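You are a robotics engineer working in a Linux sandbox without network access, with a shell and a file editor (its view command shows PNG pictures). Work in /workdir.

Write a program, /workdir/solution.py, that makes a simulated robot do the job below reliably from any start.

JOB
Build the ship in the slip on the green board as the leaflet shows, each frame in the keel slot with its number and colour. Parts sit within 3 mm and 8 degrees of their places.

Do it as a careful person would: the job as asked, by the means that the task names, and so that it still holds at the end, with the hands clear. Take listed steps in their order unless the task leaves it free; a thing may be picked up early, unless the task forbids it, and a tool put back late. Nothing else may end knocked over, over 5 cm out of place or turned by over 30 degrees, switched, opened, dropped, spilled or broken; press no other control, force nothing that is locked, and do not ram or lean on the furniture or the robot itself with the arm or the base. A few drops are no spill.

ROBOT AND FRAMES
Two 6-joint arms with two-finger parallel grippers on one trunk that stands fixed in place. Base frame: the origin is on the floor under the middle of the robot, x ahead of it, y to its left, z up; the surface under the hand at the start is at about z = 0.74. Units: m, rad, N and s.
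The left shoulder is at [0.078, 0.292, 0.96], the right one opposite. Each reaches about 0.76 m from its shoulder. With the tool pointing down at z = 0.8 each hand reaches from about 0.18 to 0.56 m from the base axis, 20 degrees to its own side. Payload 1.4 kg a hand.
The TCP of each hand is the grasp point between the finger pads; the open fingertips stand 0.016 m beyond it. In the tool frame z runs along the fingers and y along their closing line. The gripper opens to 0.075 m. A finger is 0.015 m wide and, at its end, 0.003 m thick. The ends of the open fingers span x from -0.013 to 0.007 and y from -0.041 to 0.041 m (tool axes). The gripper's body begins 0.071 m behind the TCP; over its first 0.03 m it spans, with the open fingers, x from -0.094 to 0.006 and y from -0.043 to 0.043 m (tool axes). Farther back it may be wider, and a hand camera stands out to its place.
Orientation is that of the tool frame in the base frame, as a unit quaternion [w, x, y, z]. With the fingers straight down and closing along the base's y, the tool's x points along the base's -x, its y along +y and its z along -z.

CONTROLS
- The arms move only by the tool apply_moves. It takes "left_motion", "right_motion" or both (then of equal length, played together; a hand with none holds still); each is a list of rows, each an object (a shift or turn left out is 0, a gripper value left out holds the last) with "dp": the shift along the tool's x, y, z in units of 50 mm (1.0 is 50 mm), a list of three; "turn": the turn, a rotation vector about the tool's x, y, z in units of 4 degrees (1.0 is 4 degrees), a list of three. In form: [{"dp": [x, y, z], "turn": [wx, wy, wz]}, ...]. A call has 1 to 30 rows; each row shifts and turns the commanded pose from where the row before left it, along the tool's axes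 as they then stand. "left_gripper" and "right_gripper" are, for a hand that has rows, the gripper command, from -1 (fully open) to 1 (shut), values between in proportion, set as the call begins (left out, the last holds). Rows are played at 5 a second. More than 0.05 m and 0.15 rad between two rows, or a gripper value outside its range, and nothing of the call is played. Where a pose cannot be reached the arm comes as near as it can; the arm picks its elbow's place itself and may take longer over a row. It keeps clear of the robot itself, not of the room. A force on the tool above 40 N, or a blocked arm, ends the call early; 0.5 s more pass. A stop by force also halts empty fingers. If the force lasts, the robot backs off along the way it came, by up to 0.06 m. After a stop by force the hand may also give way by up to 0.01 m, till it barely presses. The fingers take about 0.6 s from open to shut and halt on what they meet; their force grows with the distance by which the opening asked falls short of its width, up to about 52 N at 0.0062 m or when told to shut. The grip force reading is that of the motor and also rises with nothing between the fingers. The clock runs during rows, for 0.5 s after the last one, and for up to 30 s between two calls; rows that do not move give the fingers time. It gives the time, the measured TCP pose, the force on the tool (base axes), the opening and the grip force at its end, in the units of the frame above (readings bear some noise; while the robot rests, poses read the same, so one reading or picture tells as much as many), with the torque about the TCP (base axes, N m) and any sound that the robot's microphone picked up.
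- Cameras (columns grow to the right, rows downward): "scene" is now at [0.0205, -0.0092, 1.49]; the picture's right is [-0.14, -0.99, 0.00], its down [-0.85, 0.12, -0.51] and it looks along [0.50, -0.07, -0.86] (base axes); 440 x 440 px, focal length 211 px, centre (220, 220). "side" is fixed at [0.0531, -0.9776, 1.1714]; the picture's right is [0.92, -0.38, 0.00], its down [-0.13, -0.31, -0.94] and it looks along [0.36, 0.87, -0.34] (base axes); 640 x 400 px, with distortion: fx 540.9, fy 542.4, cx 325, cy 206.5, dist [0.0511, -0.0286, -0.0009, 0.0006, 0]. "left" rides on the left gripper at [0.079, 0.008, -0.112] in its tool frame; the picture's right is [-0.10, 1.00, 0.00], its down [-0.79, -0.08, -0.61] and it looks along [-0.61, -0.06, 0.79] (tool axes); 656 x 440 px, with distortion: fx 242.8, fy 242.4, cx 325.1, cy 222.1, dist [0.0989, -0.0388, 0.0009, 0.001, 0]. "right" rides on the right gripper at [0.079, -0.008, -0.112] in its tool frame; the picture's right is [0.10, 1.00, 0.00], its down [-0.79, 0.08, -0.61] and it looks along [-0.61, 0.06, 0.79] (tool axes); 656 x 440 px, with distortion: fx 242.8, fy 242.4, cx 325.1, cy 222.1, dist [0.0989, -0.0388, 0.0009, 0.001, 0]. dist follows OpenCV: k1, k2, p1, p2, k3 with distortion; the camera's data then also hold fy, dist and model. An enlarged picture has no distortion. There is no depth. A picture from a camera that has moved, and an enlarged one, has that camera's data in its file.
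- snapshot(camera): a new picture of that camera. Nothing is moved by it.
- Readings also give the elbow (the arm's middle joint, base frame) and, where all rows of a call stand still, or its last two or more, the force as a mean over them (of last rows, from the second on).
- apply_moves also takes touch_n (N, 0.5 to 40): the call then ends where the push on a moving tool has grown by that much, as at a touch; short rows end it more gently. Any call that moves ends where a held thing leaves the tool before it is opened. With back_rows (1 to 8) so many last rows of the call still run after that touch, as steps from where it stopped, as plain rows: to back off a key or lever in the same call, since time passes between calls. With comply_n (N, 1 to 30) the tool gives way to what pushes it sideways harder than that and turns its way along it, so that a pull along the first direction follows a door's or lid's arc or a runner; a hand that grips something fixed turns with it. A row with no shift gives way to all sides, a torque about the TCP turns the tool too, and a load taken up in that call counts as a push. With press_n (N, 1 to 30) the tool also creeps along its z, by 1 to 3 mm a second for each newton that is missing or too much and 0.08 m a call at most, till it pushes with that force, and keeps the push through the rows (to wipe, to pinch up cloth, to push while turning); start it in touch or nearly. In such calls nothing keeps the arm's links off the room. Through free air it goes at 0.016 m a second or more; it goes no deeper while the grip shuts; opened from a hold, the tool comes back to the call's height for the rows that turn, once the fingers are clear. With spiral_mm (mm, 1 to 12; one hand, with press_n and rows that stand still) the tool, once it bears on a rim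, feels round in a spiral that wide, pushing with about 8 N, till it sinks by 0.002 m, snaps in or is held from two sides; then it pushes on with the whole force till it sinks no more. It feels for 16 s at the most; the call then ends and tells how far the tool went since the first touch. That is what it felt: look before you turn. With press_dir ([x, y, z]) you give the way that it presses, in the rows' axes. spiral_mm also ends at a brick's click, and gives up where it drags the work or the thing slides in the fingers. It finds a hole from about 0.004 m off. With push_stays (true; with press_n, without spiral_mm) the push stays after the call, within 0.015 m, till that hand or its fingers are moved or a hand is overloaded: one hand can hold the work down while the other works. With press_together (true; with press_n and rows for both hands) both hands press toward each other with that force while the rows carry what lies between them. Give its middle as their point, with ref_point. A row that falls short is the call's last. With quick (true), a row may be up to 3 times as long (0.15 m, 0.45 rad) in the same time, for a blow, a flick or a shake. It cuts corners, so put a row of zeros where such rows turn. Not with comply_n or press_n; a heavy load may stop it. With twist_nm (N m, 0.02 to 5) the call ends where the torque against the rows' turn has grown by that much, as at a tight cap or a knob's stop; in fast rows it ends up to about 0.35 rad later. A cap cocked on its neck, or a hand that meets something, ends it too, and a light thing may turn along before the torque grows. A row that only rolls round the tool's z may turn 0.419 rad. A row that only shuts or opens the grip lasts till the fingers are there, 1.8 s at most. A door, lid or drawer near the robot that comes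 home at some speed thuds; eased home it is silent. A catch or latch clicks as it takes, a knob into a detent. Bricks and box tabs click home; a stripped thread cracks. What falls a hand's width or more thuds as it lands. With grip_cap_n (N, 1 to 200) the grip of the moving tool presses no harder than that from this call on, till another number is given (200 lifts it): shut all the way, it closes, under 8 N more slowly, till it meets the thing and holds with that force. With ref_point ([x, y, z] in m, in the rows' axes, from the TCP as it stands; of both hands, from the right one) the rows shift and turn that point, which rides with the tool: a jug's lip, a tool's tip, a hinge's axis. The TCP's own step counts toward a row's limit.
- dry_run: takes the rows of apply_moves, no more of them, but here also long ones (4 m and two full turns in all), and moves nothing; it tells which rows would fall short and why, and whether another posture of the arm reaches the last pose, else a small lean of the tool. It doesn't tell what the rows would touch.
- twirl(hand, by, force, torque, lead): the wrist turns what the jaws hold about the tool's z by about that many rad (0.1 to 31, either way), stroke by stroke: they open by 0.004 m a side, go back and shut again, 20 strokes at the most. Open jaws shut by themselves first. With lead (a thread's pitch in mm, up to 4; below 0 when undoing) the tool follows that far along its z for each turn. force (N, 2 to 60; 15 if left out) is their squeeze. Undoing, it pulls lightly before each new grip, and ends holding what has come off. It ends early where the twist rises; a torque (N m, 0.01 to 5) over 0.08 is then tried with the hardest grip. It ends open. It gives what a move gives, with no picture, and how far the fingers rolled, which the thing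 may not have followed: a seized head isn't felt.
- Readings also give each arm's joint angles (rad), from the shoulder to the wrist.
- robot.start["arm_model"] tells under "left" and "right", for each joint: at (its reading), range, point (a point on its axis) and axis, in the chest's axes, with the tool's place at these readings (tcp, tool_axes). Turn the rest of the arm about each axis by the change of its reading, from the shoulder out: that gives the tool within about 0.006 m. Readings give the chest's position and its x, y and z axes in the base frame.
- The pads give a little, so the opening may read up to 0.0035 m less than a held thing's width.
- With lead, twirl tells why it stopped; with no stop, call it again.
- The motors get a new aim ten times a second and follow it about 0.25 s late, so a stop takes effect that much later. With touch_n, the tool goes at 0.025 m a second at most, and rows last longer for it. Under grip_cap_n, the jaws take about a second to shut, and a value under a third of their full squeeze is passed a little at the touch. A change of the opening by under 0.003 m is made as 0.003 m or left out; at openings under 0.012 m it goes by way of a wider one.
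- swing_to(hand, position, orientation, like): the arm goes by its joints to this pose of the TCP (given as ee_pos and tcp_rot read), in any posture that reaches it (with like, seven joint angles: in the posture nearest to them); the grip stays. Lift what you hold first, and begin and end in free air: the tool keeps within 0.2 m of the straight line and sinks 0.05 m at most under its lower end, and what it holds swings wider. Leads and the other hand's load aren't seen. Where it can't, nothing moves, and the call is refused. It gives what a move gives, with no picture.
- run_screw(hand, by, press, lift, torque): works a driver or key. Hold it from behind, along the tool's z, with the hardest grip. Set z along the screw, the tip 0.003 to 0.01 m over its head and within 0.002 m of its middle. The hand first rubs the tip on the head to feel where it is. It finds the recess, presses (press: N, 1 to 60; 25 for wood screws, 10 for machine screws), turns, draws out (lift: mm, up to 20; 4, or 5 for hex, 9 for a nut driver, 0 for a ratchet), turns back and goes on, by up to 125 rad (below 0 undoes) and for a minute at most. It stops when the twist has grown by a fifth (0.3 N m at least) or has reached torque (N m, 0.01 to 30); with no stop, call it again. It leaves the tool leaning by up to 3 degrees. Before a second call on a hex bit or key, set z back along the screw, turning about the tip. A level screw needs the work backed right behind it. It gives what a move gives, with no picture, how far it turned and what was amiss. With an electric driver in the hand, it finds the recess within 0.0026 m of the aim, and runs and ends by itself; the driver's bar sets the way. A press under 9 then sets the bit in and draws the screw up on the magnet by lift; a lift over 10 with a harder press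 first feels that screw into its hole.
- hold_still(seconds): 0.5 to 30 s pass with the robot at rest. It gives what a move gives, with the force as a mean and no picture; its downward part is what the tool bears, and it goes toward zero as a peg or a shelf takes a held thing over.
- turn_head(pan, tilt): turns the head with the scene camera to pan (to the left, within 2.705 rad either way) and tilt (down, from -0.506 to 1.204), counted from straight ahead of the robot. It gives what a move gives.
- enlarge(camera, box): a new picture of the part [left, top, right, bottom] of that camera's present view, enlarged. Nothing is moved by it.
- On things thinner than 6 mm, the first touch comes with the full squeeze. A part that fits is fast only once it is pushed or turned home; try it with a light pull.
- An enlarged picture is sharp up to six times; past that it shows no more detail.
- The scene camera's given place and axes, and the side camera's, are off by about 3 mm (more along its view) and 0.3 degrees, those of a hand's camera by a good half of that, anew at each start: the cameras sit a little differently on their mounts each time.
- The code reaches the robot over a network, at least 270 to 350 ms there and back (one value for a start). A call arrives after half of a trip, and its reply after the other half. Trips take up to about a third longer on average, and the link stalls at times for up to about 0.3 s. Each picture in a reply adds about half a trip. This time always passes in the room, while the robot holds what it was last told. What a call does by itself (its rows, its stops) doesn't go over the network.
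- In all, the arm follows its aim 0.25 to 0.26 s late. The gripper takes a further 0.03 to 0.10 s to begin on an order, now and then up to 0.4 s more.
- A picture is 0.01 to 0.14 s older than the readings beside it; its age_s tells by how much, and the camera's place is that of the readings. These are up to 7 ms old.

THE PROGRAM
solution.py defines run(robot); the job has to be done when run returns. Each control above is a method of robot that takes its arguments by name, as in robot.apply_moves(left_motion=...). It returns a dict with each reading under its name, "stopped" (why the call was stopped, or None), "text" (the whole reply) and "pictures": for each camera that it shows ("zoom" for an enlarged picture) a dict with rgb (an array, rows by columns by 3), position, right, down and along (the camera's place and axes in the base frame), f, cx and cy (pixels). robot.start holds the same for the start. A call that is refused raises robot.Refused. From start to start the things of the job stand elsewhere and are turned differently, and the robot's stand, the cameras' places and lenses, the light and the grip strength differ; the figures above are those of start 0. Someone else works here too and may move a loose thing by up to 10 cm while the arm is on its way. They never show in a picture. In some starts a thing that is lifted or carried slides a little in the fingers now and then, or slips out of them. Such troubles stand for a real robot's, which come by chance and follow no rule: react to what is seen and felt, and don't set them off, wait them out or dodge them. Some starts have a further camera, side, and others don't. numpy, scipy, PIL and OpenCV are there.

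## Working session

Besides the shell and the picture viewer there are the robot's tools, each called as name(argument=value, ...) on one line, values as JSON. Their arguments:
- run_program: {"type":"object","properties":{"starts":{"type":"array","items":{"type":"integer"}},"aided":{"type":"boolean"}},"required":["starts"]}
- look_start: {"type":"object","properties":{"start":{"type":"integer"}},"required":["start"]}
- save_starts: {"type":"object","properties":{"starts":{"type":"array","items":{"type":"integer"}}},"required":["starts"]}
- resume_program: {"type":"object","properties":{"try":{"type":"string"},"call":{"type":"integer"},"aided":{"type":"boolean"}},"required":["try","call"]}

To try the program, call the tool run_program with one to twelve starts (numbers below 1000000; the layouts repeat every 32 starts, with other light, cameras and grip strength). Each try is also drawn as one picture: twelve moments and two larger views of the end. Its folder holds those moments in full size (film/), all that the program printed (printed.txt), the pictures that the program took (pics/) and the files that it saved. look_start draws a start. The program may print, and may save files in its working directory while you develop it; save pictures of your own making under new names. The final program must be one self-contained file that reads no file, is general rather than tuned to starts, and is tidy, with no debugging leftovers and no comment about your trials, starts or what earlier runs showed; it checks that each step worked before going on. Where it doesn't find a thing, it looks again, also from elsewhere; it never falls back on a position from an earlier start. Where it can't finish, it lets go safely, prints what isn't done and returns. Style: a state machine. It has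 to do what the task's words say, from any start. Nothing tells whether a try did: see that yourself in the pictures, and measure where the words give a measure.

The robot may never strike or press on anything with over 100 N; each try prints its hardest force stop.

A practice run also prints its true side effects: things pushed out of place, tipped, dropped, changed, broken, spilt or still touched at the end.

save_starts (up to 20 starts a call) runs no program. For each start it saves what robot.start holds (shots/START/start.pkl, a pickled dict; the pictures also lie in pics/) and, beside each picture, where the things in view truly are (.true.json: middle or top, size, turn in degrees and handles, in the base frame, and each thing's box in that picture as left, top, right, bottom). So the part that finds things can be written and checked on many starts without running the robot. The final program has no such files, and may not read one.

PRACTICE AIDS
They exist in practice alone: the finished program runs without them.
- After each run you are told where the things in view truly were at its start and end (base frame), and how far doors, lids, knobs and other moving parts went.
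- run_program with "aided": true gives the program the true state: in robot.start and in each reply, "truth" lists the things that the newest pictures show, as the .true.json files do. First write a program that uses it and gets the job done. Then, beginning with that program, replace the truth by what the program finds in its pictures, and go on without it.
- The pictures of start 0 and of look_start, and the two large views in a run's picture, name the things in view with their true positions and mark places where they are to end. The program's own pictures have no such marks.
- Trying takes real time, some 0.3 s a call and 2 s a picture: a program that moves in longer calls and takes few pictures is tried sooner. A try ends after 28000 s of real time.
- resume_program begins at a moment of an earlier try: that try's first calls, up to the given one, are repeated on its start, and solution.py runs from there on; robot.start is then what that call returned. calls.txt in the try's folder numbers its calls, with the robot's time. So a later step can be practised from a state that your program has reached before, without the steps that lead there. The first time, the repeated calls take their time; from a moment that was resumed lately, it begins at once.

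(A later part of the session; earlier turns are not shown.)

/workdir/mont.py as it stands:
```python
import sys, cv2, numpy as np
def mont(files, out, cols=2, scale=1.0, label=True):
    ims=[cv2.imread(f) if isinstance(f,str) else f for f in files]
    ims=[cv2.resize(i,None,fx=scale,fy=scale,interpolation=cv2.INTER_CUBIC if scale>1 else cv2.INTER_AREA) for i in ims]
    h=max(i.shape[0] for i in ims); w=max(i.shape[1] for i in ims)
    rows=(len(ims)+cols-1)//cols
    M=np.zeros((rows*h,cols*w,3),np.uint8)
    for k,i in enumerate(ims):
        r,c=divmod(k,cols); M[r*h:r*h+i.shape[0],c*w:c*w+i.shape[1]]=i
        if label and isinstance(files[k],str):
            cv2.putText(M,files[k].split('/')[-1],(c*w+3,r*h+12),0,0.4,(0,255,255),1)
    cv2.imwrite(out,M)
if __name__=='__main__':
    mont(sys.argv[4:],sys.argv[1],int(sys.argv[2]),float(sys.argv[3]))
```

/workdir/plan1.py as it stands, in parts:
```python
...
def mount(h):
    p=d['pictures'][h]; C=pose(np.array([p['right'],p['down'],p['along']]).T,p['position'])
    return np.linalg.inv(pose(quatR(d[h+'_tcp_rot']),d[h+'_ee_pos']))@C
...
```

View /workdir/v/a.png

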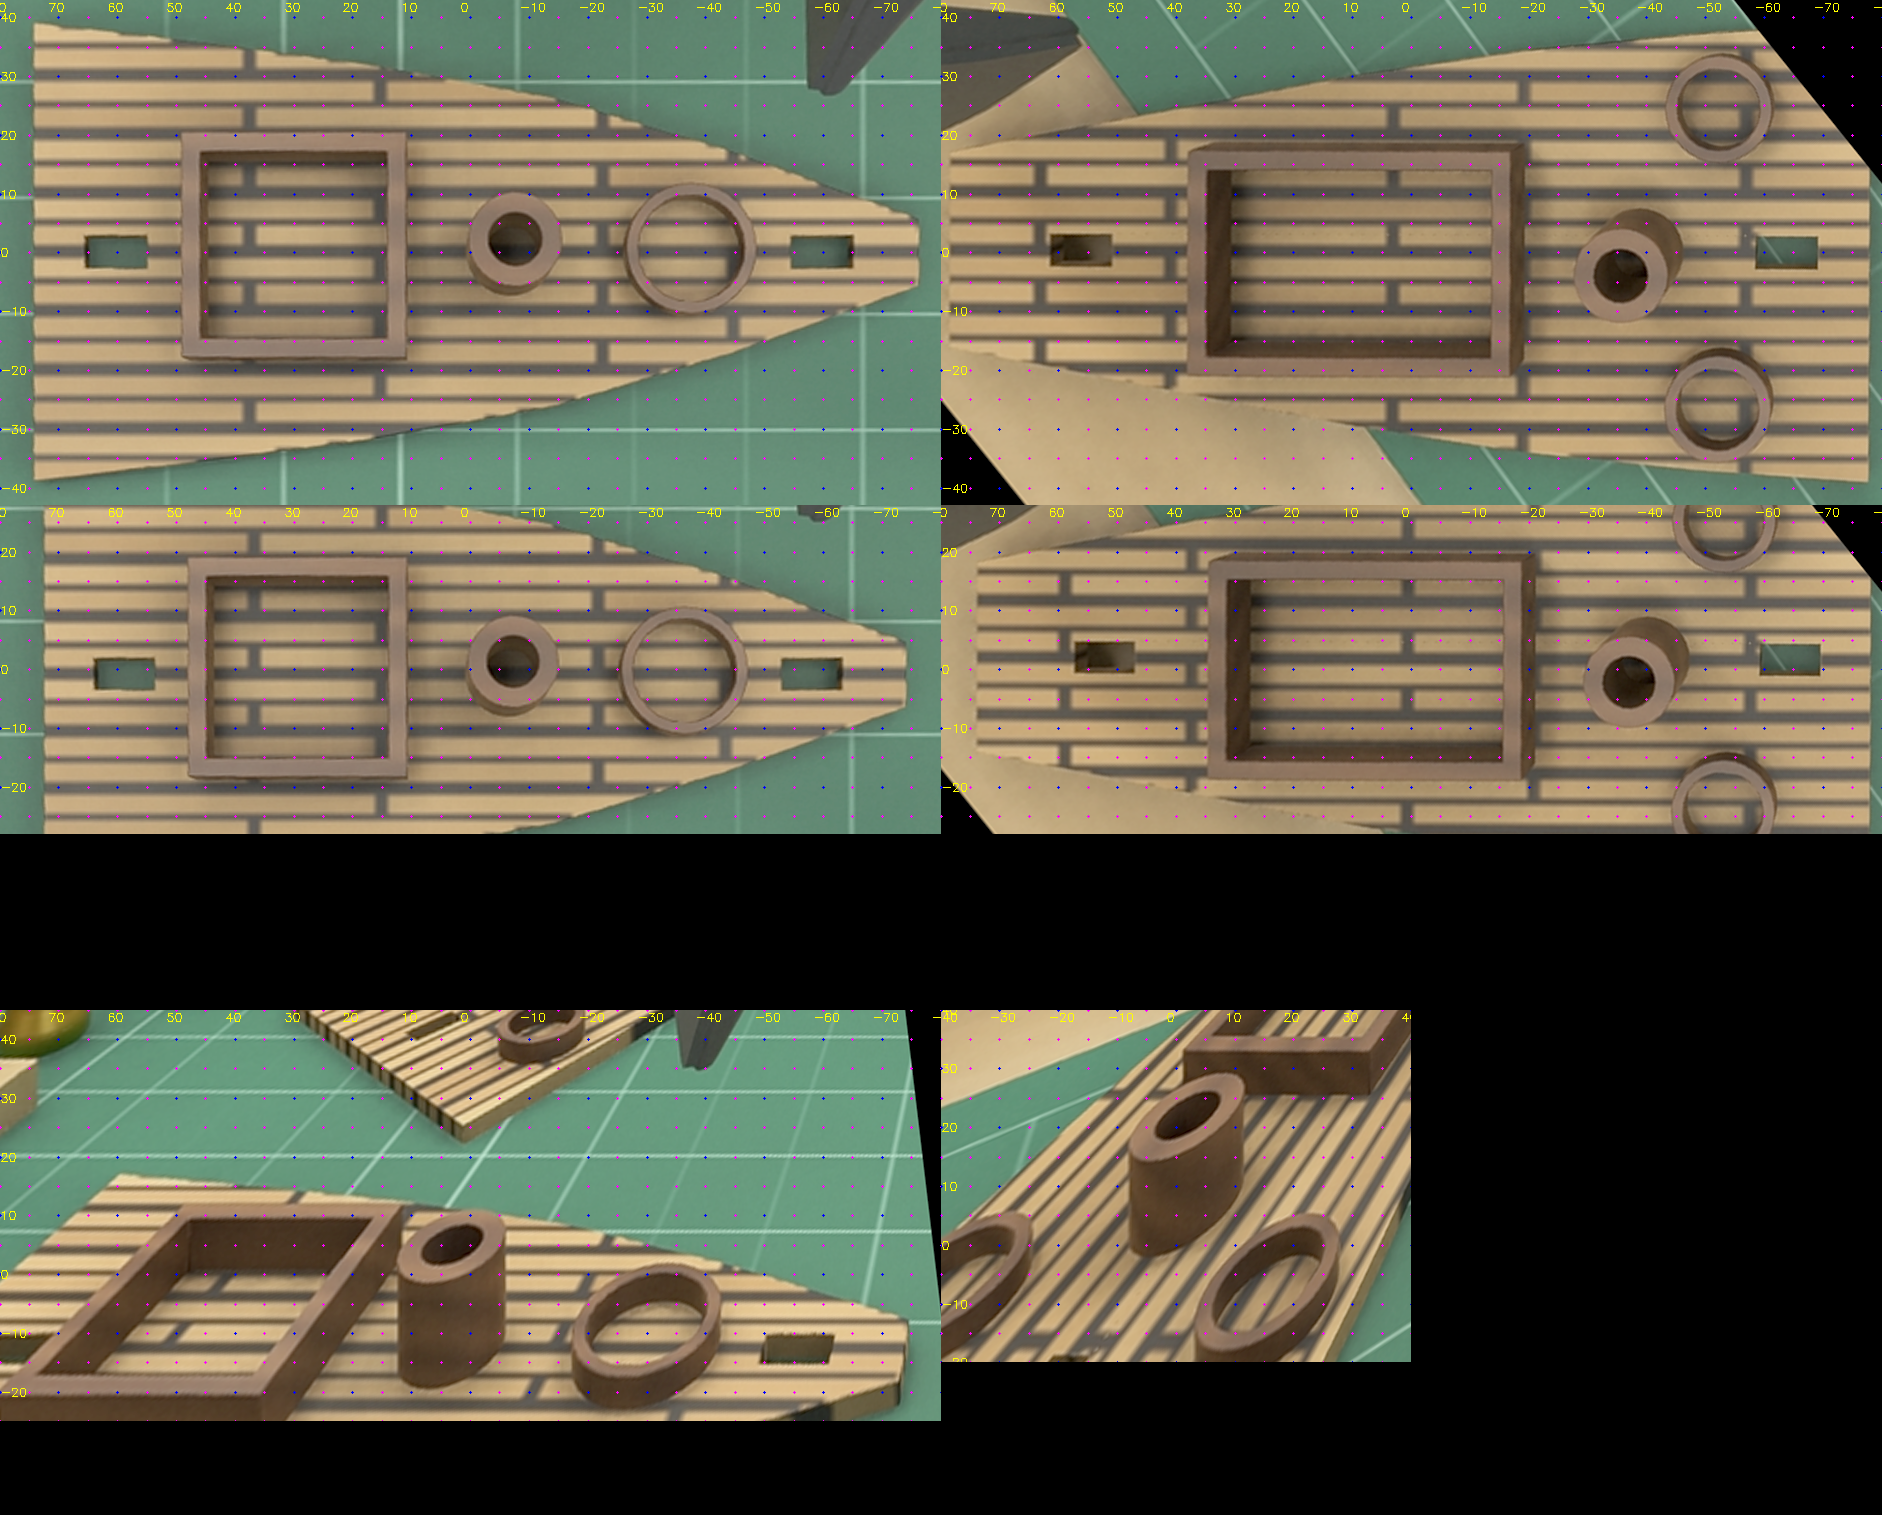

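```bash
cd /workdir; mkdir -p src; cat > src/10_base.py <<'E'
import itertools

import cv2
import numpy as np
from scipy.spatial.transform import Rotation

MM = 0.001
DEG = np.pi / 180
HANDS = ("left", "right")
RNG = np.random.default_rng(0)


# ----------------------------------------------------------------------------- geometry

def skew(v):
    return np.array([[0, -v[2], v[1]], [v[2], 0, -v[0]], [-v[1], v[0], 0]])


def rot(vector):
    angle = np.linalg.norm(vector)
    if angle < 1e-12:
        return np.eye(3)
    k = skew(np.asarray(vector) / angle)
    return np.eye(3) + np.sin(angle) * k + (1 - np.cos(angle)) * k @ k


def rot_vector(matrix):
    return Rotation.from_matrix(matrix).as_rotvec()


def pose(place=(0, 0, 0), turn=None):
    out = np.eye(4)
    out[:3, 3] = place
    if turn is not None:
        out[:3, :3] = turn
    return out


def flat_pose(x, y, z, yaw=0.0):
    return pose((x, y, z), rot((0, 0, yaw)))


def inv(T):
    return pose(-T[:3, :3].T @ T[:3, 3], T[:3, :3].T)


def apply(T, points):
    return np.asarray(points) @ T[:3, :3].T + T[:3, 3]


def shifted(T, shift):
    return pose(shift) @ T


def twist_pose(twist):
    return pose(twist[:3], rot(twist[3:]))


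def pose_twist(T):
    return np.r_[T[:3, 3], rot_vector(T[:3, :3])]


def pose_gap(A, B):
    """Distance and angle between two poses."""
    return np.linalg.norm(A[:3, 3] - B[:3, 3]), np.linalg.norm(rot_vector(A[:3, :3].T @ B[:3, :3]))


def blend(A, B, share):
    turn = rot_vector(A[:3, :3].T @ B[:3, :3])
    return pose(A[:3, 3] + share * (B[:3, 3] - A[:3, 3]), A[:3, :3] @ rot(share * turn))


def square_up(matrix):
    u, _, vt = np.linalg.svd(matrix)
    return u @ vt


def unit(v):
    return v / (np.linalg.norm(v, axis=-1, keepdims=True) + 1e-12)


def yaw_of(T):
    return np.arctan2(T[1, 0], T[0, 0])


def tool_turn(yaw, lean):
    """Tool axes for fingers that point down, lean forward by `lean`, and are then turned by `yaw`."""
    return rot((0, 0, yaw)) @ rot((0, -lean, 0)) @ np.diag([-1.0, 1.0, -1.0])

E
cat > src/20_shape.py <<'E'

# ----------------------------------------------------------------------------- shapes

class Shape:
    """A coloured polygon model, given in mm, with the edges that a picture can show."""

    def __init__(self):
        self.loops, self.normals, self.colours = [], [], []
        self.edge_rows = []
        self.lines = np.zeros((0, 2, 3))

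    def face(self, loops, normal, colour):
        self.loops.append([np.asarray(loop, float) * MM for loop in loops])
        self.normals.append(unit(np.asarray(normal, float)))
        self.colours.append(colour)

    def edge(self, a, b, normal_a, normal_b, painted=False):
        """A blunt edge between faces of one colour shows only where it is the outline."""
        blunt = not painted and np.dot(unit(normal_a), unit(normal_b)) > 0.85
        self.edge_rows.append(np.r_[a * MM, b * MM, normal_a, normal_b, blunt])

    def prism(self, outline, axis, low, high, colour, holes=()):
        """An outline with holes, in the other two axes, drawn out along `axis`."""
        across = [k for k in range(3) if k != axis]
        along = np.eye(3)[axis]
        rings = []
        for index, ring in enumerate([outline, *holes]):
            ring = np.asarray(ring, float)
            nxt = np.roll(ring, -1, 0)
            if (np.sum(ring[:, 0] * nxt[:, 1] - ring[:, 1] * nxt[:, 0]) > 0) != (index == 0):
                ring = ring[::-1]
            step = unit(np.roll(ring, -1, 0) - ring)
            points, normals = np.zeros((2, len(ring), 3))
            points[:, across] = ring
            normals[:, across] = np.c_[step[:, 1], -step[:, 0]]
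            rings.append(points)
            for k, normal in enumerate(normals):
                a, b = points[k], points[(k + 1) % len(ring)]
                quad = [a + low * along, b + low * along, b + high * along, a + high * along]
                self.face([quad], normal, colour)
                self.edge(quad[0], quad[1], normal, -along)
                self.edge(quad[3], quad[2], normal, along)
                self.edge(quad[0], quad[3], normal, normals[k - 1])
        self.face([ring + low * along for ring in rings], -along, colour)
        self.face([ring + high * along for ring in rings], along, colour)
        return self

    def box(self, xs, ys, zs, colour):
        return self.prism(list(zip(np.take(xs, [0, 1, 1, 0]), np.take(ys, [0, 0, 1, 1]))), 2, *zs, colour)

    def lathe(self, profile, colours, centre=(0, 0), sides=24):
        """An upright round body; the (radius, height) profile runs outward, up, and inward."""
        profile = np.asarray(profile, float)
        if not isinstance(colours, list):
            colours = [colours] * (len(profile) - 1)
        angles = np.arange(sides + 1) * 2 * np.pi / sides
        middles = angles[:-1] + np.pi / sides
        rings = [np.c_[centre[0] + r * np.cos(angles), centre[1] + r * np.sin(angles), np.full(sides + 1, z)]
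                 for r, z in profile]
        normals = [np.c_[dz * np.cos(middles), dz * np.sin(middles), np.full(sides, -dr)]
                   for dr, dz in unit(np.diff(profile, axis=0))]
        for j, colour in enumerate(colours):
            low, high, normal = rings[j], rings[j + 1], normals[j]
            level = profile[j, 1] == profile[j + 1, 1]
            if level:
                self.face([rings[i][:-1] for i in (j, j + 1) if profile[i, 0] > 0], normal[0], colour)
            for k in range(sides):
                if not level:
                    self.face([[low[k], low[k + 1], high[k + 1], high[k]]], normal[k], colour)
                    self.edge(low[k], high[k], normal[k], normal[k - 1])
                if profile[j, 0] > 0:
                    self.edge(low[k], low[k + 1], normal[k], normals[j - 1][k], colour != colours[j - 1])
        return self

    def done(self):
        self.points = np.vstack([loop for face in self.loops for loop in face])
        sizes = [[len(loop) for loop in face] for face in self.loops]
        self.first = np.cumsum([0] + [sum(size) for size in sizes])
        self.cuts = [np.cumsum(size)[:-1] for size in sizes]
        self.normals = np.array(self.normals)
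        self.colours = np.array(self.colours, float)
        self.edges = np.array(self.edge_rows)
        self.low, self.high = self.points.min(0), self.points.max(0)
        return self


class Node:
    """A pose in the base frame, or one that rides on a parent node."""

    def __init__(self, local, parent=None):
        self.local, self.parent = local, parent

    @property
    def pose(self):
        return self.local if self.parent is None else self.parent.pose @ self.local

    def hang_on(self, parent):
        self.local = self.pose if parent is None else inv(parent.pose) @ self.pose
        self.parent = parent

    def rides_on(self, node):
        return self is node or (self.parent is not None and self.parent.rides_on(node))


class Body(Node):
    def __init__(self, shape, local, parent=None):
        super().__init__(local, parent)
        self.shape = shape

E
cat > src/30_kit.py <<'E'

# ----------------------------------------------------------------------------- the kit
# Sizes are in mm. Every part has the axes that it has in the finished ship: x across it,
# y towards the stern, z up. The board's origin lies on its top, under the middle of the slip.

GREEN, BENCH, RUBBER = (68, 122, 92), (200, 165, 112), (58, 58, 60)
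PLY, BLOCK, BEECH = (214, 186, 140), (190, 160, 115), (196, 146, 98)
PLANK, WALNUT, SPAR = (168, 130, 86), (122, 88, 68), (165, 115, 72)
ROOF, WHITE, BRASS, HOOP = (135, 100, 78), (215, 215, 210), (190, 160, 60), (45, 40, 35)
BANDS = {1: (185, 50, 50), 2: (235, 125, 45), 3: (240, 205, 65), 4: (70, 160, 75), 5: (55, 150, 160),
         6: (55, 85, 175), 7: (125, 68, 160), 8: (232, 140, 185), 9: (55, 55, 58)}
FRAME_WIDTH = {1: 58, 2: 71, 3: 80, 4: 86, 5: 90, 6: 83, 7: 75, 8: 64, 9: 46}
BOARD_X, BOARD_Y, BOARD_THICK = (-205, 125), (-430, 430), 5
RACKS = [(-100, 263 + 46 * k) for k in range(4)] + [(40, 217 + 46 * k) for k in range(5)]
KEEL_STAND = (-140, 5)
MAST_STANDS = [(15, -193), (85, -193)]
D = dict(
    px=40, py=150, pz=3, bx=38, by=148, bz=13, rx=11, ry=139, rz=26, gx=2.9, gy=131, floor=13,
    kt=2.5, slot=2.85, kz=62, ks=38.5, tabw=4.7, tabz=70,
    ft=2.5, fz=45, fslot=3.1, fsz=21.5, band=13, bandz=39.3, ear=4,
    rackl=23, rackh=8, racki=2.9, racko=7.9, ksl=20, ksh=10, ksy=80,
    dz=4, hl=5.25, hw=2.75, cz=11, ci=15.5, co=18.5, fc=30, ac=8, cl=8, sz=20, so=7.6, si=4.4, fs=-7, as_=-41,
    ringz=9, fr=-36, fro=10.8, fri=8.8, arx=25, ary=-53, aro=9.2, ari=7.3,
    msx=15, msx2=85, msy=-193, mso=9, msi=4.5, msh=12, mr=4, mz=100, mdr=9.5, mdz=104, mdz2=106, mtr=3, mtr2=2.2, mh=140,
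    hx=15, hy=23, hz=26, hrx=17, hry=25, hrz=29, gw=15, gz=21,
    cr=6.5, cb=7.5, ch=20, pr=8.3, pw=5.5, ph=22, pz1=5, pz2=15, pz3=18,
)


def rectangle(half_x, half_y, y=0):
    return [(-half_x, y - half_y), (half_x, y - half_y), (half_x, y + half_y), (-half_x, y + half_y)]


def mirrored(half):
    return half + [(-a, b) for a, b in half[::-1]]


def slot_y(number):
    return 150 - 30 * number


def board_shape():
    shape = Shape().box(BOARD_X, BOARD_Y, (-BOARD_THICK, 0), GREEN)
    dot = 860 / 1024                                    # the grid is printed on a raster this fine
    ys = (np.floor((np.arange(-400, 401, 20) + 430) / dot) + 0.5) * dot - 430
    shape.lines = MM * np.array([[(x, -400, 0), (x, 400, 0)] for x in range(-190, 91, 20)] +
                                [[(-190, y, 0), (110, y, 0)] for y in ys])
    return shape.done()


def bench_shape():
    return Shape().box((-235, 500), (-1000, 1000), (-40, -BOARD_THICK), BENCH).done()


def slip_shape():
    shape = Shape().prism(rectangle(D['px'], D['py']), 2, 0, D['pz'], RUBBER)
    shape.prism(rectangle(D['bx'], D['by']), 2, D['pz'], D['bz'], BEECH)
    return shape.prism(rectangle(D['rx'], D['ry']), 2, D['bz'], D['rz'], BEECH, [rectangle(D['gx'], D['gy'])]).done()


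def stands_shape():
    shape = Shape()
    for side in (-1, 1):
        for x, y in RACKS:
            shape.box((x - D['rackl'], x + D['rackl']), (y + D['racki'] * side, y + D['racko'] * side), (0, D['rackh']), BLOCK)
        for y in (KEEL_STAND[1] - D['ksy'], KEEL_STAND[1] + D['ksy']):
            shape.box((KEEL_STAND[0] + D['racki'] * side, KEEL_STAND[0] + D['racko'] * side), (y - D['ksl'], y + D['ksl']), (0, D['ksh']), BLOCK)
    for centre in [(D['msx'], D['msy']), (D['msx2'], D['msy'])]:
        shape.prism(np.add(rectangle(D['mso'], D['mso']), centre), 2, 0, D['msh'], PLY, [np.add(rectangle(D['msi'], D['msi']), centre)])
    return shape.done()


def keel_shape():
    top, slot = D['kz'], D['slot']
    marks = [(slot_y(n), [(slot + 1, top), (slot, top - 2), (slot, D['ks'])]) for n in range(1, 10)]
    marks += [(y, [(D['tabw'], top), (D['tabw'], D['tabz'] - 2), (D['tabw'] - 1, D['tabz'])]) for y in (135, 15, -15, -135)]
    outline = [(-130, 0), (130, 0), (130, 13), (134, 37), (154, 46), (160, top)]
    for y, half in sorted(marks, reverse=True):
        outline += [(y + a, z) for a, z in mirrored(half)]
    outline += [(-160, top), (-153, 46), (-143, 26), (-130, 15)]
    shape = Shape().prism(outline, 0, -D['kt'], D['kt'], PLY)
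    shape.prism([(-159, 64), (-191, 72), (-191, 76), (-159, 68)], 0, -2, 2, PLY)
    for n, colour in BANDS.items():
        shape.box((-D['kt'] - 0.1, D['kt'] + 0.1), (slot_y(n) - 5, slot_y(n) + 5), (27, 38), colour)
    return shape.done()


def frame_shape(number):
    w = FRAME_WIDTH[number] / 2
    half = [(D['fslot'], D['fsz']), (D['fslot'], 2), (D['fslot'] + 1, 0), (0.45 * w, 0), (0.72 * w, 6), (0.9 * w, 17), (0.98 * w, 30), (w, D['fz']),
            (w, 56), (w - D['ear'] + 0.7, 56), (w - D['ear'], 54), (w - D['ear'], D['fz'])]
    shape = Shape().prism(mirrored(half), 1, -D['ft'], D['ft'], PLY)
    return shape.box((-D['band'], D['band']), (-D['ft'] - 0.1, D['ft'] + 0.1), (D['bandz'], D['fz'] + 0.2), BANDS[number]).done()


def deck_shape(side, holes, hatch_y, hatch_half, socket_y, rings):
    shape = Shape().prism(mirrored(side), 2, 0, D['dz'], PLANK, [rectangle(D['hw'], D['hl'], y) for y in holes])
    shape.prism(rectangle(D['co'], hatch_half + D['co'], hatch_y), 2, D['dz'], D['cz'], WALNUT, [rectangle(D['ci'], hatch_half + D['ci'], hatch_y)])
    for centre, inner, outer, top in [((0, socket_y), D['si'], D['so'], D['sz'])] + rings:
        shape.lathe([(outer, D['dz']), (outer, top), (inner, top), (inner, D['dz'])], WALNUT, centre)
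    return shape.done()


def fore_deck_shape():
    side = [(39, 75), (35.5, 45), (31.5, 15), (26, -15), (17, -45), (5.5, -75)]
    return deck_shape(side, (60, -60), D['fc'], 0, D['fs'], [((0, D['fr']), D['fri'], D['fro'], D['ringz'])])


def aft_deck_shape():
    side = [(17, 78), (23, 41), (29.5, 11), (34, -19), (37, -49), (39, -78)]
    return deck_shape(side, (56, -64), D['ac'], D['cl'], D['as_'], [((x, D['ary']), D['ari'], D['aro'], D['ringz']) for x in (-D['arx'], D['arx'])])


def house_shape():
    return Shape().prism(rectangle(D['hx'], D['hy']), 2, 0, D['hz'], WHITE).prism(rectangle(D['hrx'], D['hry']), 2, D['hz'], D['hrz'], ROOF).done()


def grating_shape():
    return Shape().prism(rectangle(D['gw'], D['gw']), 2, 0, D['gz'], WALNUT).done()


def cask_shape():
    r, b, h = D['cr'], D['cb'], D['ch']
    profile = [(0, 0), (r, 0), (b - 0.2, 5), (b, 6.5), (b, h - 6.5), (b - 0.2, h - 5), (r, h), (0, h)]
    return Shape().lathe(profile, [SPAR, SPAR, HOOP, SPAR, HOOP, SPAR, BEECH]).done()


def capstan_shape():
    r, w = D['pr'], D['pw']
    return Shape().lathe([(0, 0), (r, 0), (r, D['pz1']), (w, D['pz1'] + 3), (w, D['pz2']), (r, D['pz3']), (r, D['ph'] - 2), (r / 2, D['ph']), (0, D['ph'])], BRASS).done()


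def mast_shape():
    profile = [(0, 0), (D['mr'], 0), (D['mr'] - 0.3, D['mz']), (D['mdr'], D['mdz']), (D['mdr'], D['mdz2']), (D['mtr'], D['mdz2']), (D['mtr2'], D['mh']), (0, D['mh'])]
    return Shape().lathe(profile, [SPAR, SPAR, WALNUT, WALNUT, WALNUT, SPAR, SPAR]).done()

E
cat > src/40_vision.py <<'E'

# ----------------------------------------------------------------------------- seeing
# The models are drawn as a camera would see them, and their poses are changed until the drawn
# edges and grid lines lie on those of the pictures.

TINT_SPREAD = np.array([0.5, 0.2, 0.22], np.float32)    # how far a surface may stray from its colour
TINT_STEP = np.array([0.2, 0.09, 0.11], np.float32)     # a step in colour that makes a fair edge


def tint(rgb):
    """Log brightness and two log colour ratios."""
    r, g, b = np.moveaxis(np.log(np.maximum(rgb, 0) + np.float32(10)), -1, 0)
    return np.stack([0.4 * r + 0.45 * g + 0.15 * b, r - g, b - g], -1)


def shade(up):
    """Share of a surface's colour that shows, by the upward part of its normal."""
    return np.array([0.56, 0.56, 0.5]) + np.where(up > 0, 0.46, 0.12)[:, None] * up[:, None]


def camera_pose(picture):
    axes = np.array([picture["right"], picture["down"], picture["along"]]).T
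    return pose(picture["position"], square_up(axes))


class View:
    """An undistorted picture and the camera node that took it."""

    def __init__(self, picture, camera):
        self.camera = camera
        self.f, self.centre = picture["f"], np.array([picture["cx"], picture["cy"]]) - 0.5
        self.rgb = cv2.GaussianBlur(np.asarray(picture["rgb"], np.float32), (0, 0), 0.6)
        self.height, self.width = self.rgb.shape[:2]
        self.gain = None

    def pixels(self, seen):
        return self.f * seen[..., :2] / np.maximum(seen[..., 2:], 1e-3) + self.centre

    def project(self, points):
        return self.pixels(apply(inv(self.camera.pose), points))

    def inside(self, uv, margin=0):
        return ((uv >= margin) & (uv <= np.array([self.width, self.height]) - 1 - margin)).all(-1)

    def sample(self, uv, image=None):
        return cv2.remap(self.rgb if image is None else image, uv.astype(np.float32), None, cv2.INTER_LINEAR,
                         borderMode=cv2.BORDER_REPLICATE)


def cut_near(loop, near=0.02):
    out = []
    for a, b in zip(loop, np.roll(loop, -1, 0)):
        if a[2] >= near:
            out.append(a)
        if (a[2] >= near) != (b[2] >= near):
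            out.append(a + (b - a) * (near - a[2]) / (b[2] - a[2]))
    return np.array(out).reshape(-1, 3)


class Drawing:
    """Bodies as a view should show them: per pixel the face, and per face its colour and body."""

    def __init__(self, view, bodies):
        self.view = view
        self.nearness = np.zeros((view.height, view.width), np.float32)
        self.face = np.zeros((view.height, view.width), np.int32)
        colours, owners = [np.zeros((1, 3))], [[-1]]
        to_camera, count = inv(view.camera.pose), 1
        for index, body in enumerate(bodies):
            T, shape = body.pose, body.shape
            self.paint(shape, to_camera @ T, count)
            colours.append(shape.colours * shade(shape.normals @ T[2, :3]))
            owners.append([index] * len(shape.normals))
            count += len(shape.normals)
        self.colours, self.owners = np.vstack(colours).astype(np.float32), np.concatenate(owners)
        if view.gain is None:
            view.gain = self.exposure()

    def paint(self, shape, T, offset):
        view, first = self.view, shape.first[:-1]
        seen, normals = apply(T, shape.points), shape.normals @ T[:3, :3].T
        plane = np.sum(seen[first] * normals, 1)
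        uv = view.pixels(seen)
        near, far = np.minimum.reduceat(seen[:, 2], first), np.maximum.reduceat(seen[:, 2], first)
        low, high = np.minimum.reduceat(uv, first), np.maximum.reduceat(uv, first)
        size = np.array([view.width, view.height])
        shown = (plane < -1e-6) & (far > 0.02) & (((high >= 0) & (low < size)).all(1) | (near < 0.02))
        for k in np.flatnonzero(shown):
            span = slice(shape.first[k], shape.first[k + 1])
            if near[k] < 0.02:
                loops = [view.pixels(cut_near(loop)) for loop in np.split(seen[span], shape.cuts[k])]
                loops = [loop for loop in loops if len(loop)]
                low[k], high[k] = np.vstack(loops).min(0), np.vstack(loops).max(0)
            else:
                loops = np.split(uv[span], shape.cuts[k]) if len(shape.cuts[k]) else [uv[span]]
            x0, y0 = max(int(low[k, 0]), 0), max(int(low[k, 1]), 0)
            x1, y1 = min(int(high[k, 0]) + 2, view.width), min(int(high[k, 1]) + 2, view.height)
            if x1 <= x0 or y1 <= y0:
                continue
            mask = np.zeros((y1 - y0, x1 - x0), np.uint8)
            cv2.fillPoly(mask, [np.rint((loop - (x0, y0)) * 8).astype(np.int32) for loop in loops], 1, shift=3)
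            a, b, c = (normals[k] / plane[k]).tolist()
            xs = (np.arange(x0, x1, dtype=np.float32) - float(view.centre[0])) * (a / view.f)
            ys = (np.arange(y0, y1, dtype=np.float32) - float(view.centre[1])) * (b / view.f) + c
            nearness = np.clip(xs + ys[:, None], float(1 / far[k]), float(1 / max(near[k], 0.02)))
            front = (nearness > self.nearness[y0:y1, x0:x1]) & mask.view(bool)
            np.copyto(self.nearness[y0:y1, x0:x1], nearness, where=front)
            np.copyto(self.face[y0:y1, x0:x1], offset + k, where=front)

    def exposure(self):
        """Per colour, how much brighter the picture is than the drawing."""
        drawn, seen = self.colours[self.face[::4, ::4]].reshape(-1, 3), self.view.rgb[::4, ::4].reshape(-1, 3)
        alike = (drawn.sum(1) > 200) & (np.abs(tint(drawn) - tint(seen)) < (0.9, 0.3, 0.35)).all(1)
        if alike.sum() < 200:
            return np.ones(3, np.float32)
        return np.median((seen[alike] + 5) / (drawn[alike] + 5), 0).astype(np.float32)

    def at(self, uv):
        x, y = np.clip(np.rint(uv).astype(int), 0, (self.view.width - 1, self.view.height - 1)).T
        return self.face[y, x], 1 / np.maximum(self.nearness[y, x], 1e-3)


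def points_along(view, T, starts, ends, spacing):
    """Points spread over the segments, `spacing` pixels apart: own place, pixel, direction and depth."""
    a, b = apply(T, starts), apply(T, ends)
    length = np.linalg.norm(b - a, axis=1)
    depth = np.maximum(np.minimum(a[:, 2], b[:, 2]), 0.1)
    counts = np.floor(length * view.f / depth / 2 + RNG.random(len(a))).astype(int)
    which = np.repeat(np.arange(len(a)), counts)
    share = ((np.arange(len(which)) - np.repeat(np.cumsum(counts) - counts, counts) + 0.5) / counts[which])[:, None]
    own = starts[which] + share * (ends - starts)[which]
    seen = apply(T, own)
    uv = view.pixels(seen)
    step = view.pixels(seen + ((b - a)[which] / counts[which, None])) - uv
    run = np.floor(np.cumsum(np.minimum(np.linalg.norm(step, axis=1), spacing)) / spacing)
    keep = (np.diff(run, prepend=0) > 0) & (seen[:, 2] > 0.03) & view.inside(uv, 4)
    return own[keep], uv[keep], unit(step[keep]), seen[keep, 2]


class Marks:
    """Points on one body's edges or grid lines, with the places across them where the picture has the like."""
    CHOICES = 4

    def __init__(self, drawing, index, body, reach, printed):
        view, shape = drawing.view, body.shape
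        self.view, self.body, self.printed = view, body, printed
        T = inv(view.camera.pose) @ body.pose
        if printed:
            own, uv, along, depth = points_along(view, T, shape.lines[:, 0], shape.lines[:, 1], 22)
        else:
            edges = shape.edges
            sight = inv(T)[:3, 3] - edges[:, :3]
            front_a, front_b = np.sum(sight * edges[:, 6:9], 1) > 0, np.sum(sight * edges[:, 9:12], 1) > 0
            edges = edges[np.where(edges[:, 12] > 0, front_a != front_b, front_a | front_b)]
            span = np.linalg.norm(shape.high - shape.low) * view.f / max(T[2, 3], 0.1)
            own, uv, along, depth = points_along(view, T, edges[:, :3], edges[:, 3:6], np.clip(span / 40, 3, 9))
        across = np.c_[-along[:, 1], along[:, 0]]
        (face_a, depth_a), (face_b, depth_b) = drawing.at(uv - 2 * across), drawing.at(uv + 2 * across)
        mine_a, mine_b = drawing.owners[face_a] == index, drawing.owners[face_b] == index
        tint_a, tint_b = tint(drawing.colours[face_a]), tint(drawing.colours[face_b])
        contrast = np.linalg.norm((tint_b - tint_a) / TINT_STEP, axis=1)
        if printed:
            keep = mine_a & mine_b & (view.f * 0.02 / depth > 12)
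        else:
            clear = np.minimum(depth_a, depth_b) > depth * (1 - 5 / view.f) - 0.0005
            keep = clear & (mine_a | mine_b) & (contrast > 0.9) & (np.minimum(face_a, face_b) > 0)
        self.own, self.uv, self.across, self.depth = own[keep], uv[keep], across[keep], depth[keep]
        if len(self.own):
            steps = int(np.clip(reach * view.f / np.median(self.depth), 2.5, 60)) + 4
            self.search(along[keep], tint_a[keep], tint_b[keep], steps)

    def search(self, along, tint_a, tint_b, steps):
        view = self.view
        offsets = np.arange(-steps, steps + 1)
        line = self.uv[:, None] + offsets[None, :, None] * self.across[:, None]
        slides = (-4, -2, 0, 2, 4) if self.printed else (-1.5, 0, 1.5)
        profile = sum(view.sample(line + slide * along[:, None]) for slide in slides) / (len(slides) * view.gain)
        colour = tint(profile)
        if self.printed:
            before, after = colour[:, :-6], colour[:, 6:]
            light = colour[..., 0]
            response = (light[:, 2:-4] + 2 * light[:, 3:-3] + light[:, 4:-2]) / 4 - (before + after)[..., 0] / 2
            strength = np.clip((light[:, 3:-3] - np.maximum(before, after)[..., 0] - 0.02) / 0.08, 0, 1)
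        else:
            before, after = colour[:, 1:-5], colour[:, 5:-1]
            response = np.linalg.norm(profile[:, 4:-2] - profile[:, 2:-4], axis=2)
            expected = (tint_b - tint_a) / TINT_STEP
            size = np.linalg.norm(expected, axis=1, keepdims=True)
            step = np.sum((colour[:, 4:-2] - colour[:, 2:-4]) / TINT_STEP * (expected / size)[:, None], 2)
            strength = np.clip((step - 0.15) / (0.35 * np.minimum(size, 4)), 0, 1)
        stray = (((before - tint_a[:, None]) / TINT_SPREAD) ** 2 + ((after - tint_b[:, None]) / TINT_SPREAD) ** 2)
        strength = strength / (1 + (stray.sum(2) / 5) ** 2)
        left, middle, right = response[:, :-2], response[:, 1:-1], response[:, 2:]
        strength = strength[:, 1:-1] * ((middle > left) & (middle >= right)) * view.inside(line[:, 4:-4], 2)
        place = offsets[4:-4] + 0.5 * (left - right) / np.minimum(left - 2 * middle + right, -1e-6)
        best = np.argsort(-strength, axis=1)[:, :self.CHOICES]
        self.strength = np.take_along_axis(strength, best, 1)
        self.offset = np.where(self.strength > 0, np.take_along_axis(place, best, 1), 0)

    def slope(self, node):
        """How the marks move across themselves, in pixels, for a twist of the node in its own axes."""
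        sign = int(self.body.rides_on(node)) - int(self.view.camera.rides_on(node))
        if sign == 0:
            return np.zeros((len(self.own), 6))
        ray = (self.uv - self.view.centre) / self.view.f
        push = np.c_[self.across, -np.sum(self.across * ray, 1)] * (self.view.f / self.depth)[:, None]
        to_node = inv(node.pose)
        push = push @ (to_node @ self.view.camera.pose)[:3, :3].T
        return sign * np.c_[push, np.cross(apply(to_node @ self.body.pose, self.own), push)]

    def misses(self):
        return self.offset - np.sum((self.view.project(apply(self.body.pose, self.own)) - self.uv) * self.across, 1)[:, None]

    def agreement(self):
        """For each mark, from 0 to 1, how well the picture bears it out."""
        width = np.maximum(1.0, 0.0003 * self.view.f / self.depth)[:, None]
        return np.max(np.minimum(2 * self.strength, 1) * np.exp(-0.5 * (self.misses() / width) ** 2), 1)


def leeway(shift, turn, pivot=(0, 0, 0), axes=np.eye(3)):
    """The twists by which a node may well be off: shifts along `axes` and turns about them through `pivot`."""
    shift, turn = axes * np.broadcast_to(shift, 3), axes * np.broadcast_to(turn, 3)
    return np.block([[shift, skew(pivot) @ turn], [np.zeros((3, 3)), turn]])


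class Fit:
    """Moves the nodes in `free` (node: leeway) until the bodies in `watched` match the views."""

    def __init__(self, views, bodies, watched, free, reaches, starts=24):
        self.free = free
        self.base = {node: node.local for node in free}
        self.spans = dict(zip(free, np.split(np.arange(sum(b.shape[1] for b in free.values())),
                                             np.cumsum([b.shape[1] for b in free.values()]))))
        self.x = np.zeros(sum(len(span) for span in self.spans.values()))
        self.spread = np.eye(len(self.x))
        for stage, reach in enumerate(reaches):
            self.marks = []
            for view in views:
                drawing = Drawing(view, bodies)
                for body in watched:
                    for printed in (False, True)[:1 + bool(len(body.shape.lines))]:
                        marks = Marks(drawing, bodies.index(body), body, reach, printed)
                        if len(marks.own):
                            self.marks.append(marks)
            if self.marks and free:
                self.solve(reach, starts if stage == 0 else 1)

    def solve(self, reach, starts):
        marks = self.marks
        slope = np.vstack([np.hstack([m.slope(node) @ basis for node, basis in self.free.items()]) for m in marks])
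        offset = np.vstack([m.offset for m in marks]) + (slope @ self.x)[:, None]
        strength = np.vstack([m.strength for m in marks])
        per_metre = np.concatenate([m.view.f / m.depth for m in marks])
        fine = np.hypot(0.5, 0.00012 * per_metre)
        x = self.x + RNG.standard_normal((starts, len(self.x))) * (np.arange(starts) > 0)[:, None]
        widest = reach / (4 if starts > 1 else 2.5)
        for blur in np.r_[np.geomspace(widest, 0.0001, 10), 0, 0, 0]:
            width = np.hypot(fine, blur * per_metre)
            miss = offset - (x @ slope.T)[:, :, None]
            like = strength * np.exp(-0.5 * (miss / width[:, None]) ** 2)
            share = like / (like.sum(2, keepdims=True) + 0.1)
            weight = 0.25 / width ** 2
            normal = np.einsum("sn,ni,nj->sij", share.sum(2) * weight, slope, slope, optimize=True) + np.eye(x.shape[1])
            x = np.linalg.solve(normal, ((np.sum(share * offset, 2) * weight) @ slope)[..., None])[..., 0]
        best = np.argmax(0.25 * np.log(like.sum(2) + 0.1).sum(1) - 0.5 * np.sum(x * x, 1))
        self.x, self.spread = x[best], np.linalg.inv(normal[best])
        for node, basis in self.free.items():
            node.local = self.base[node] @ twist_pose(basis @ self.x[self.spans[node]])

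    def undo(self):
        for node, local in self.base.items():
            node.local = local

    def covariance(self, node):
        span = self.spans[node]
        return self.free[node] @ self.spread[np.ix_(span, span)] @ self.free[node].T

    def support(self, bodies=None, view=None, printed=None):
        """The share of the marks that the pictures bear out, and how many marks there are."""
        values = [m.agreement() for m in self.marks if (bodies is None or m.body in bodies)
                  and view in (None, m.view) and printed in (None, m.printed)]
        values = np.concatenate(values) if values else np.zeros(0)
        return values.sum() / (len(values) + 3), len(values)

E
cat > dev.py <<'E'
import glob, json, pickle, sys, time, os
exec(compile(''.join(open(f).read() for f in sorted(glob.glob('/workdir/src/[1-4]*.py'))),'lib','exec'))
from mont import mont
np.set_printoptions(precision=2,suppress=True,linewidth=200)
def loadpic(f):
    d=json.load(open(f.replace('.png','.json'))); d['rgb']=cv2.imread(f)[:,:,::-1].copy()
    if 'dist' in d:
        K=np.array([[d['f'],0,d['cx']-.5],[0,d['fy'],d['cy']-.5],[0,0,1]]); K2=K.copy(); K2[1,1]=d['f']
        d['rgb']=cv2.undistort(d['rgb'],K,np.array(d['dist']),None,K2)
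    return d
def overlay(view,fit,s=1.0,crop=None):
    im=cv2.resize(np.clip(view.rgb,0,255).astype(np.uint8)[:,:,::-1],None,fx=s,fy=s,interpolation=cv2.INTER_CUBIC)
    for m in fit.marks:
        if m.view is not view: continue
        for p,a in zip(view.project(apply(m.body.pose,m.own)),m.agreement()):
            c=(0,0,255) if a<0.4 else ((255,255,0) if m.printed else (255,0,0))
            x,y=np.rint((p+.5)*s-.5).astype(int); im[max(y,0):y+2,max(x,0):x+2]=c
    if crop: im=im[int(crop[1]*s):int(crop[3]*s),int(crop[0]*s):int(crop[2]*s)]
    return im
def drawn(view,bodies):
    d=Drawing(view,bodies); return np.clip(d.colours[d.face]*view.gain,0,255).astype(np.uint8)[:,:,::-1]
E
cat > t1.py <<'E'
from dev import *
O=np.array([0.37,-0.086,0.745]); L=pickle.load(open('loc006b.pkl','rb'))
def world():
    B={}
    for n,f in [('board',board_shape),('bench',bench_shape),('slip',slip_shape),('stands',stands_shape)]: B[n]=Body(f(),pose(O))
    B['keel']=Body(keel_shape(),pose(O+[-.14,.005,0]))
    for n,(x,y) in zip([3,7,1,5,9,6,2,8,4],RACKS): B[n]=Body(frame_shape(n),pose(O+[x*MM,y*MM,0]))
    B['aft']=Body(aft_deck_shape(),flat_pose(.469,-.395,.745,234*DEG)); B['fore']=Body(fore_deck_shape(),flat_pose(.33,-.398,.745))
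    B['house']=Body(house_shape(),flat_pose(.167,-.471,.745,-65*DEG)); B['grating']=Body(grating_shape(),flat_pose(.333,-.272,.745,-7*DEG))
    B['capstan']=Body(capstan_shape(),flat_pose(.418,-.268,.745)); B['cask']=Body(cask_shape(),flat_pose(.315,.118,.745))
    for k,(x,y) in enumerate(MAST_STANDS): B['mast%d'%k]=Body(mast_shape(),pose(O+[x*MM,y*MM,0]))
    return B
if __name__=='__main__':
    B=world(); bodies=list(B.values()); ims=[]; out={}
    fs=sorted(L)
    for a,b in zip(fs[::2],fs[1::2]):
        p=loadpic(a); cam=Node(camera_pose(p)); v=View(p,cam); z=View(loadpic(b),cam)
        best=None; t=time.time()
        for dx,dy in [(0,0),(.02,0),(0,-.02)]:
            cam.local=shifted(L[a],(dx,dy,0)); f=Fit([v],bodies,bodies[:1]+bodies[2:],{cam:leeway(.001,.003)},[.003,.001],4)
            if best is None or f.support(printed=False)[0]>best[0]: best=(f.support(printed=False)[0],cam.local)
        cam.local=best[1]; f=Fit([v,z],bodies,bodies[:1]+bodies[2:],{cam:leeway(.001,.003)},[.002,.001],1)
        print(b[-12:],np.array([f.support(view=w,printed=pr) for w in (v,z) for pr in (False,True)]).ravel(),(cam.local-L[a])[:3,3]*1e3,z.gain,round(time.time()-t,1))
        out[a]=out[b]=cam.local
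        if b[-12:-9] in('019','026','107','114','093','121'): ims+= [overlay(z,f)]
        if b[-12:-9] in('019','107','093'): ims+= [drawn(z,bodies)]
    mont(ims,'v/a.png',3); pickle.dump(out,open('loc006c.pkl','wb'))
E
python3 t1.py
```

```text
011_zoom.png [   0.64 1702.      0.66  338.      0.37  428.      0.78  173.  ] [-0.93  0.08 -0.14] [0.92 0.9  1.  ] 0.4
019_zoom.png [  0.64 970.     0.6  214.     0.3  508.     0.55 386.  ] [ 0.06  1.44 -0.45] [1.   0.97 1.05] 0.4
026_zoom.png [   0.57 1075.      0.73  215.      0.47  895.      0.76  273.  ] [-0.04  0.23 -1.  ] [0.87 0.84 0.88] 0.3
033_zoom.png [   0.65 1217.      0.72  217.      0.45  632.      0.8   213.  ] [-0.38  0.06 -0.41] [0.91 0.91 0.94] 0.3
040_zoom.png [   0.62 1287.      0.56  365.      0.67  724.      0.59  346.  ] [-0.39  1.65 -1.04] [0.92 0.86 0.94] 0.3
047_zoom.png [  0.7  941.     0.52 256.     0.7  848.     0.61 238.  ] [-1.07  1.81 -1.34] [0.95 0.9  0.97] 0.3
054_zoom.png [   0.52 1637.      0.12  294.      0.38  753.      0.35  323.  ] [ -0.95 -19.17  -1.52] [0.99 0.96 1.03] 0.4
061_zoom.png [   0.53 2257.      0.63  397.      0.58  506.      0.74  380.  ] [-0.11 -0.02  0.19] [0.95 0.87 0.96] 0.4
072_zoom.png [   0.59 1849.      0.67  464.      0.32  499.      0.79  223.  ] [-0.16 -0.3  -0.19] [0.82 0.78 0.85] 0.4
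079_zoom.png [   0.49 1256.      0.6   392.      0.4   386.      0.73  256.  ] [ 0.14 -0.08  0.19] [0.97 0.89 0.97] 0.3
086_zoom.png [  0.55 887.     0.73 177.     0.52 470.     0.74 131.  ] [-0.    0.07  0.3 ] [0.9  0.85 0.91] 0.3
093_zoom.png [   0.54 1333.      0.56  280.      0.44 1050.      0.83  320.  ] [19.82 -0.    0.01] [1.   0.96 1.02] 0.4
100_zoom.png [   0.54 1026.      0.66  156.      0.53  504.      0.77  178.  ] [-0.46  0.42  0.28] [0.94 0.93 0.97] 0.3
107_zoom.png [   0.59 1039.      0.55  186.      0.41  491.      0.74  100.  ] [ 0.14  2.07 -2.13] [0.97 0.98 1.02] 0.3
114_zoom.png [   0.55 1690.      0.66  445.      0.35  712.      0.76  232.  ] [-0.44 -0.22 -0.49] [0.82 0.77 0.83] 0.4
121_zoom.png [   0.46 1355.      0.38  245.      0.43  201.      0.55  149.  ] [20.36  2.06  0.34] [0.91 0.87 0.95] 0.3
128_zoom.png [   0.51 2308.      0.65  434.      0.43  470.      0.78  374.  ] [ 0.03 -0.06  0.17] [0.89 0.79 0.86] 0.4
```

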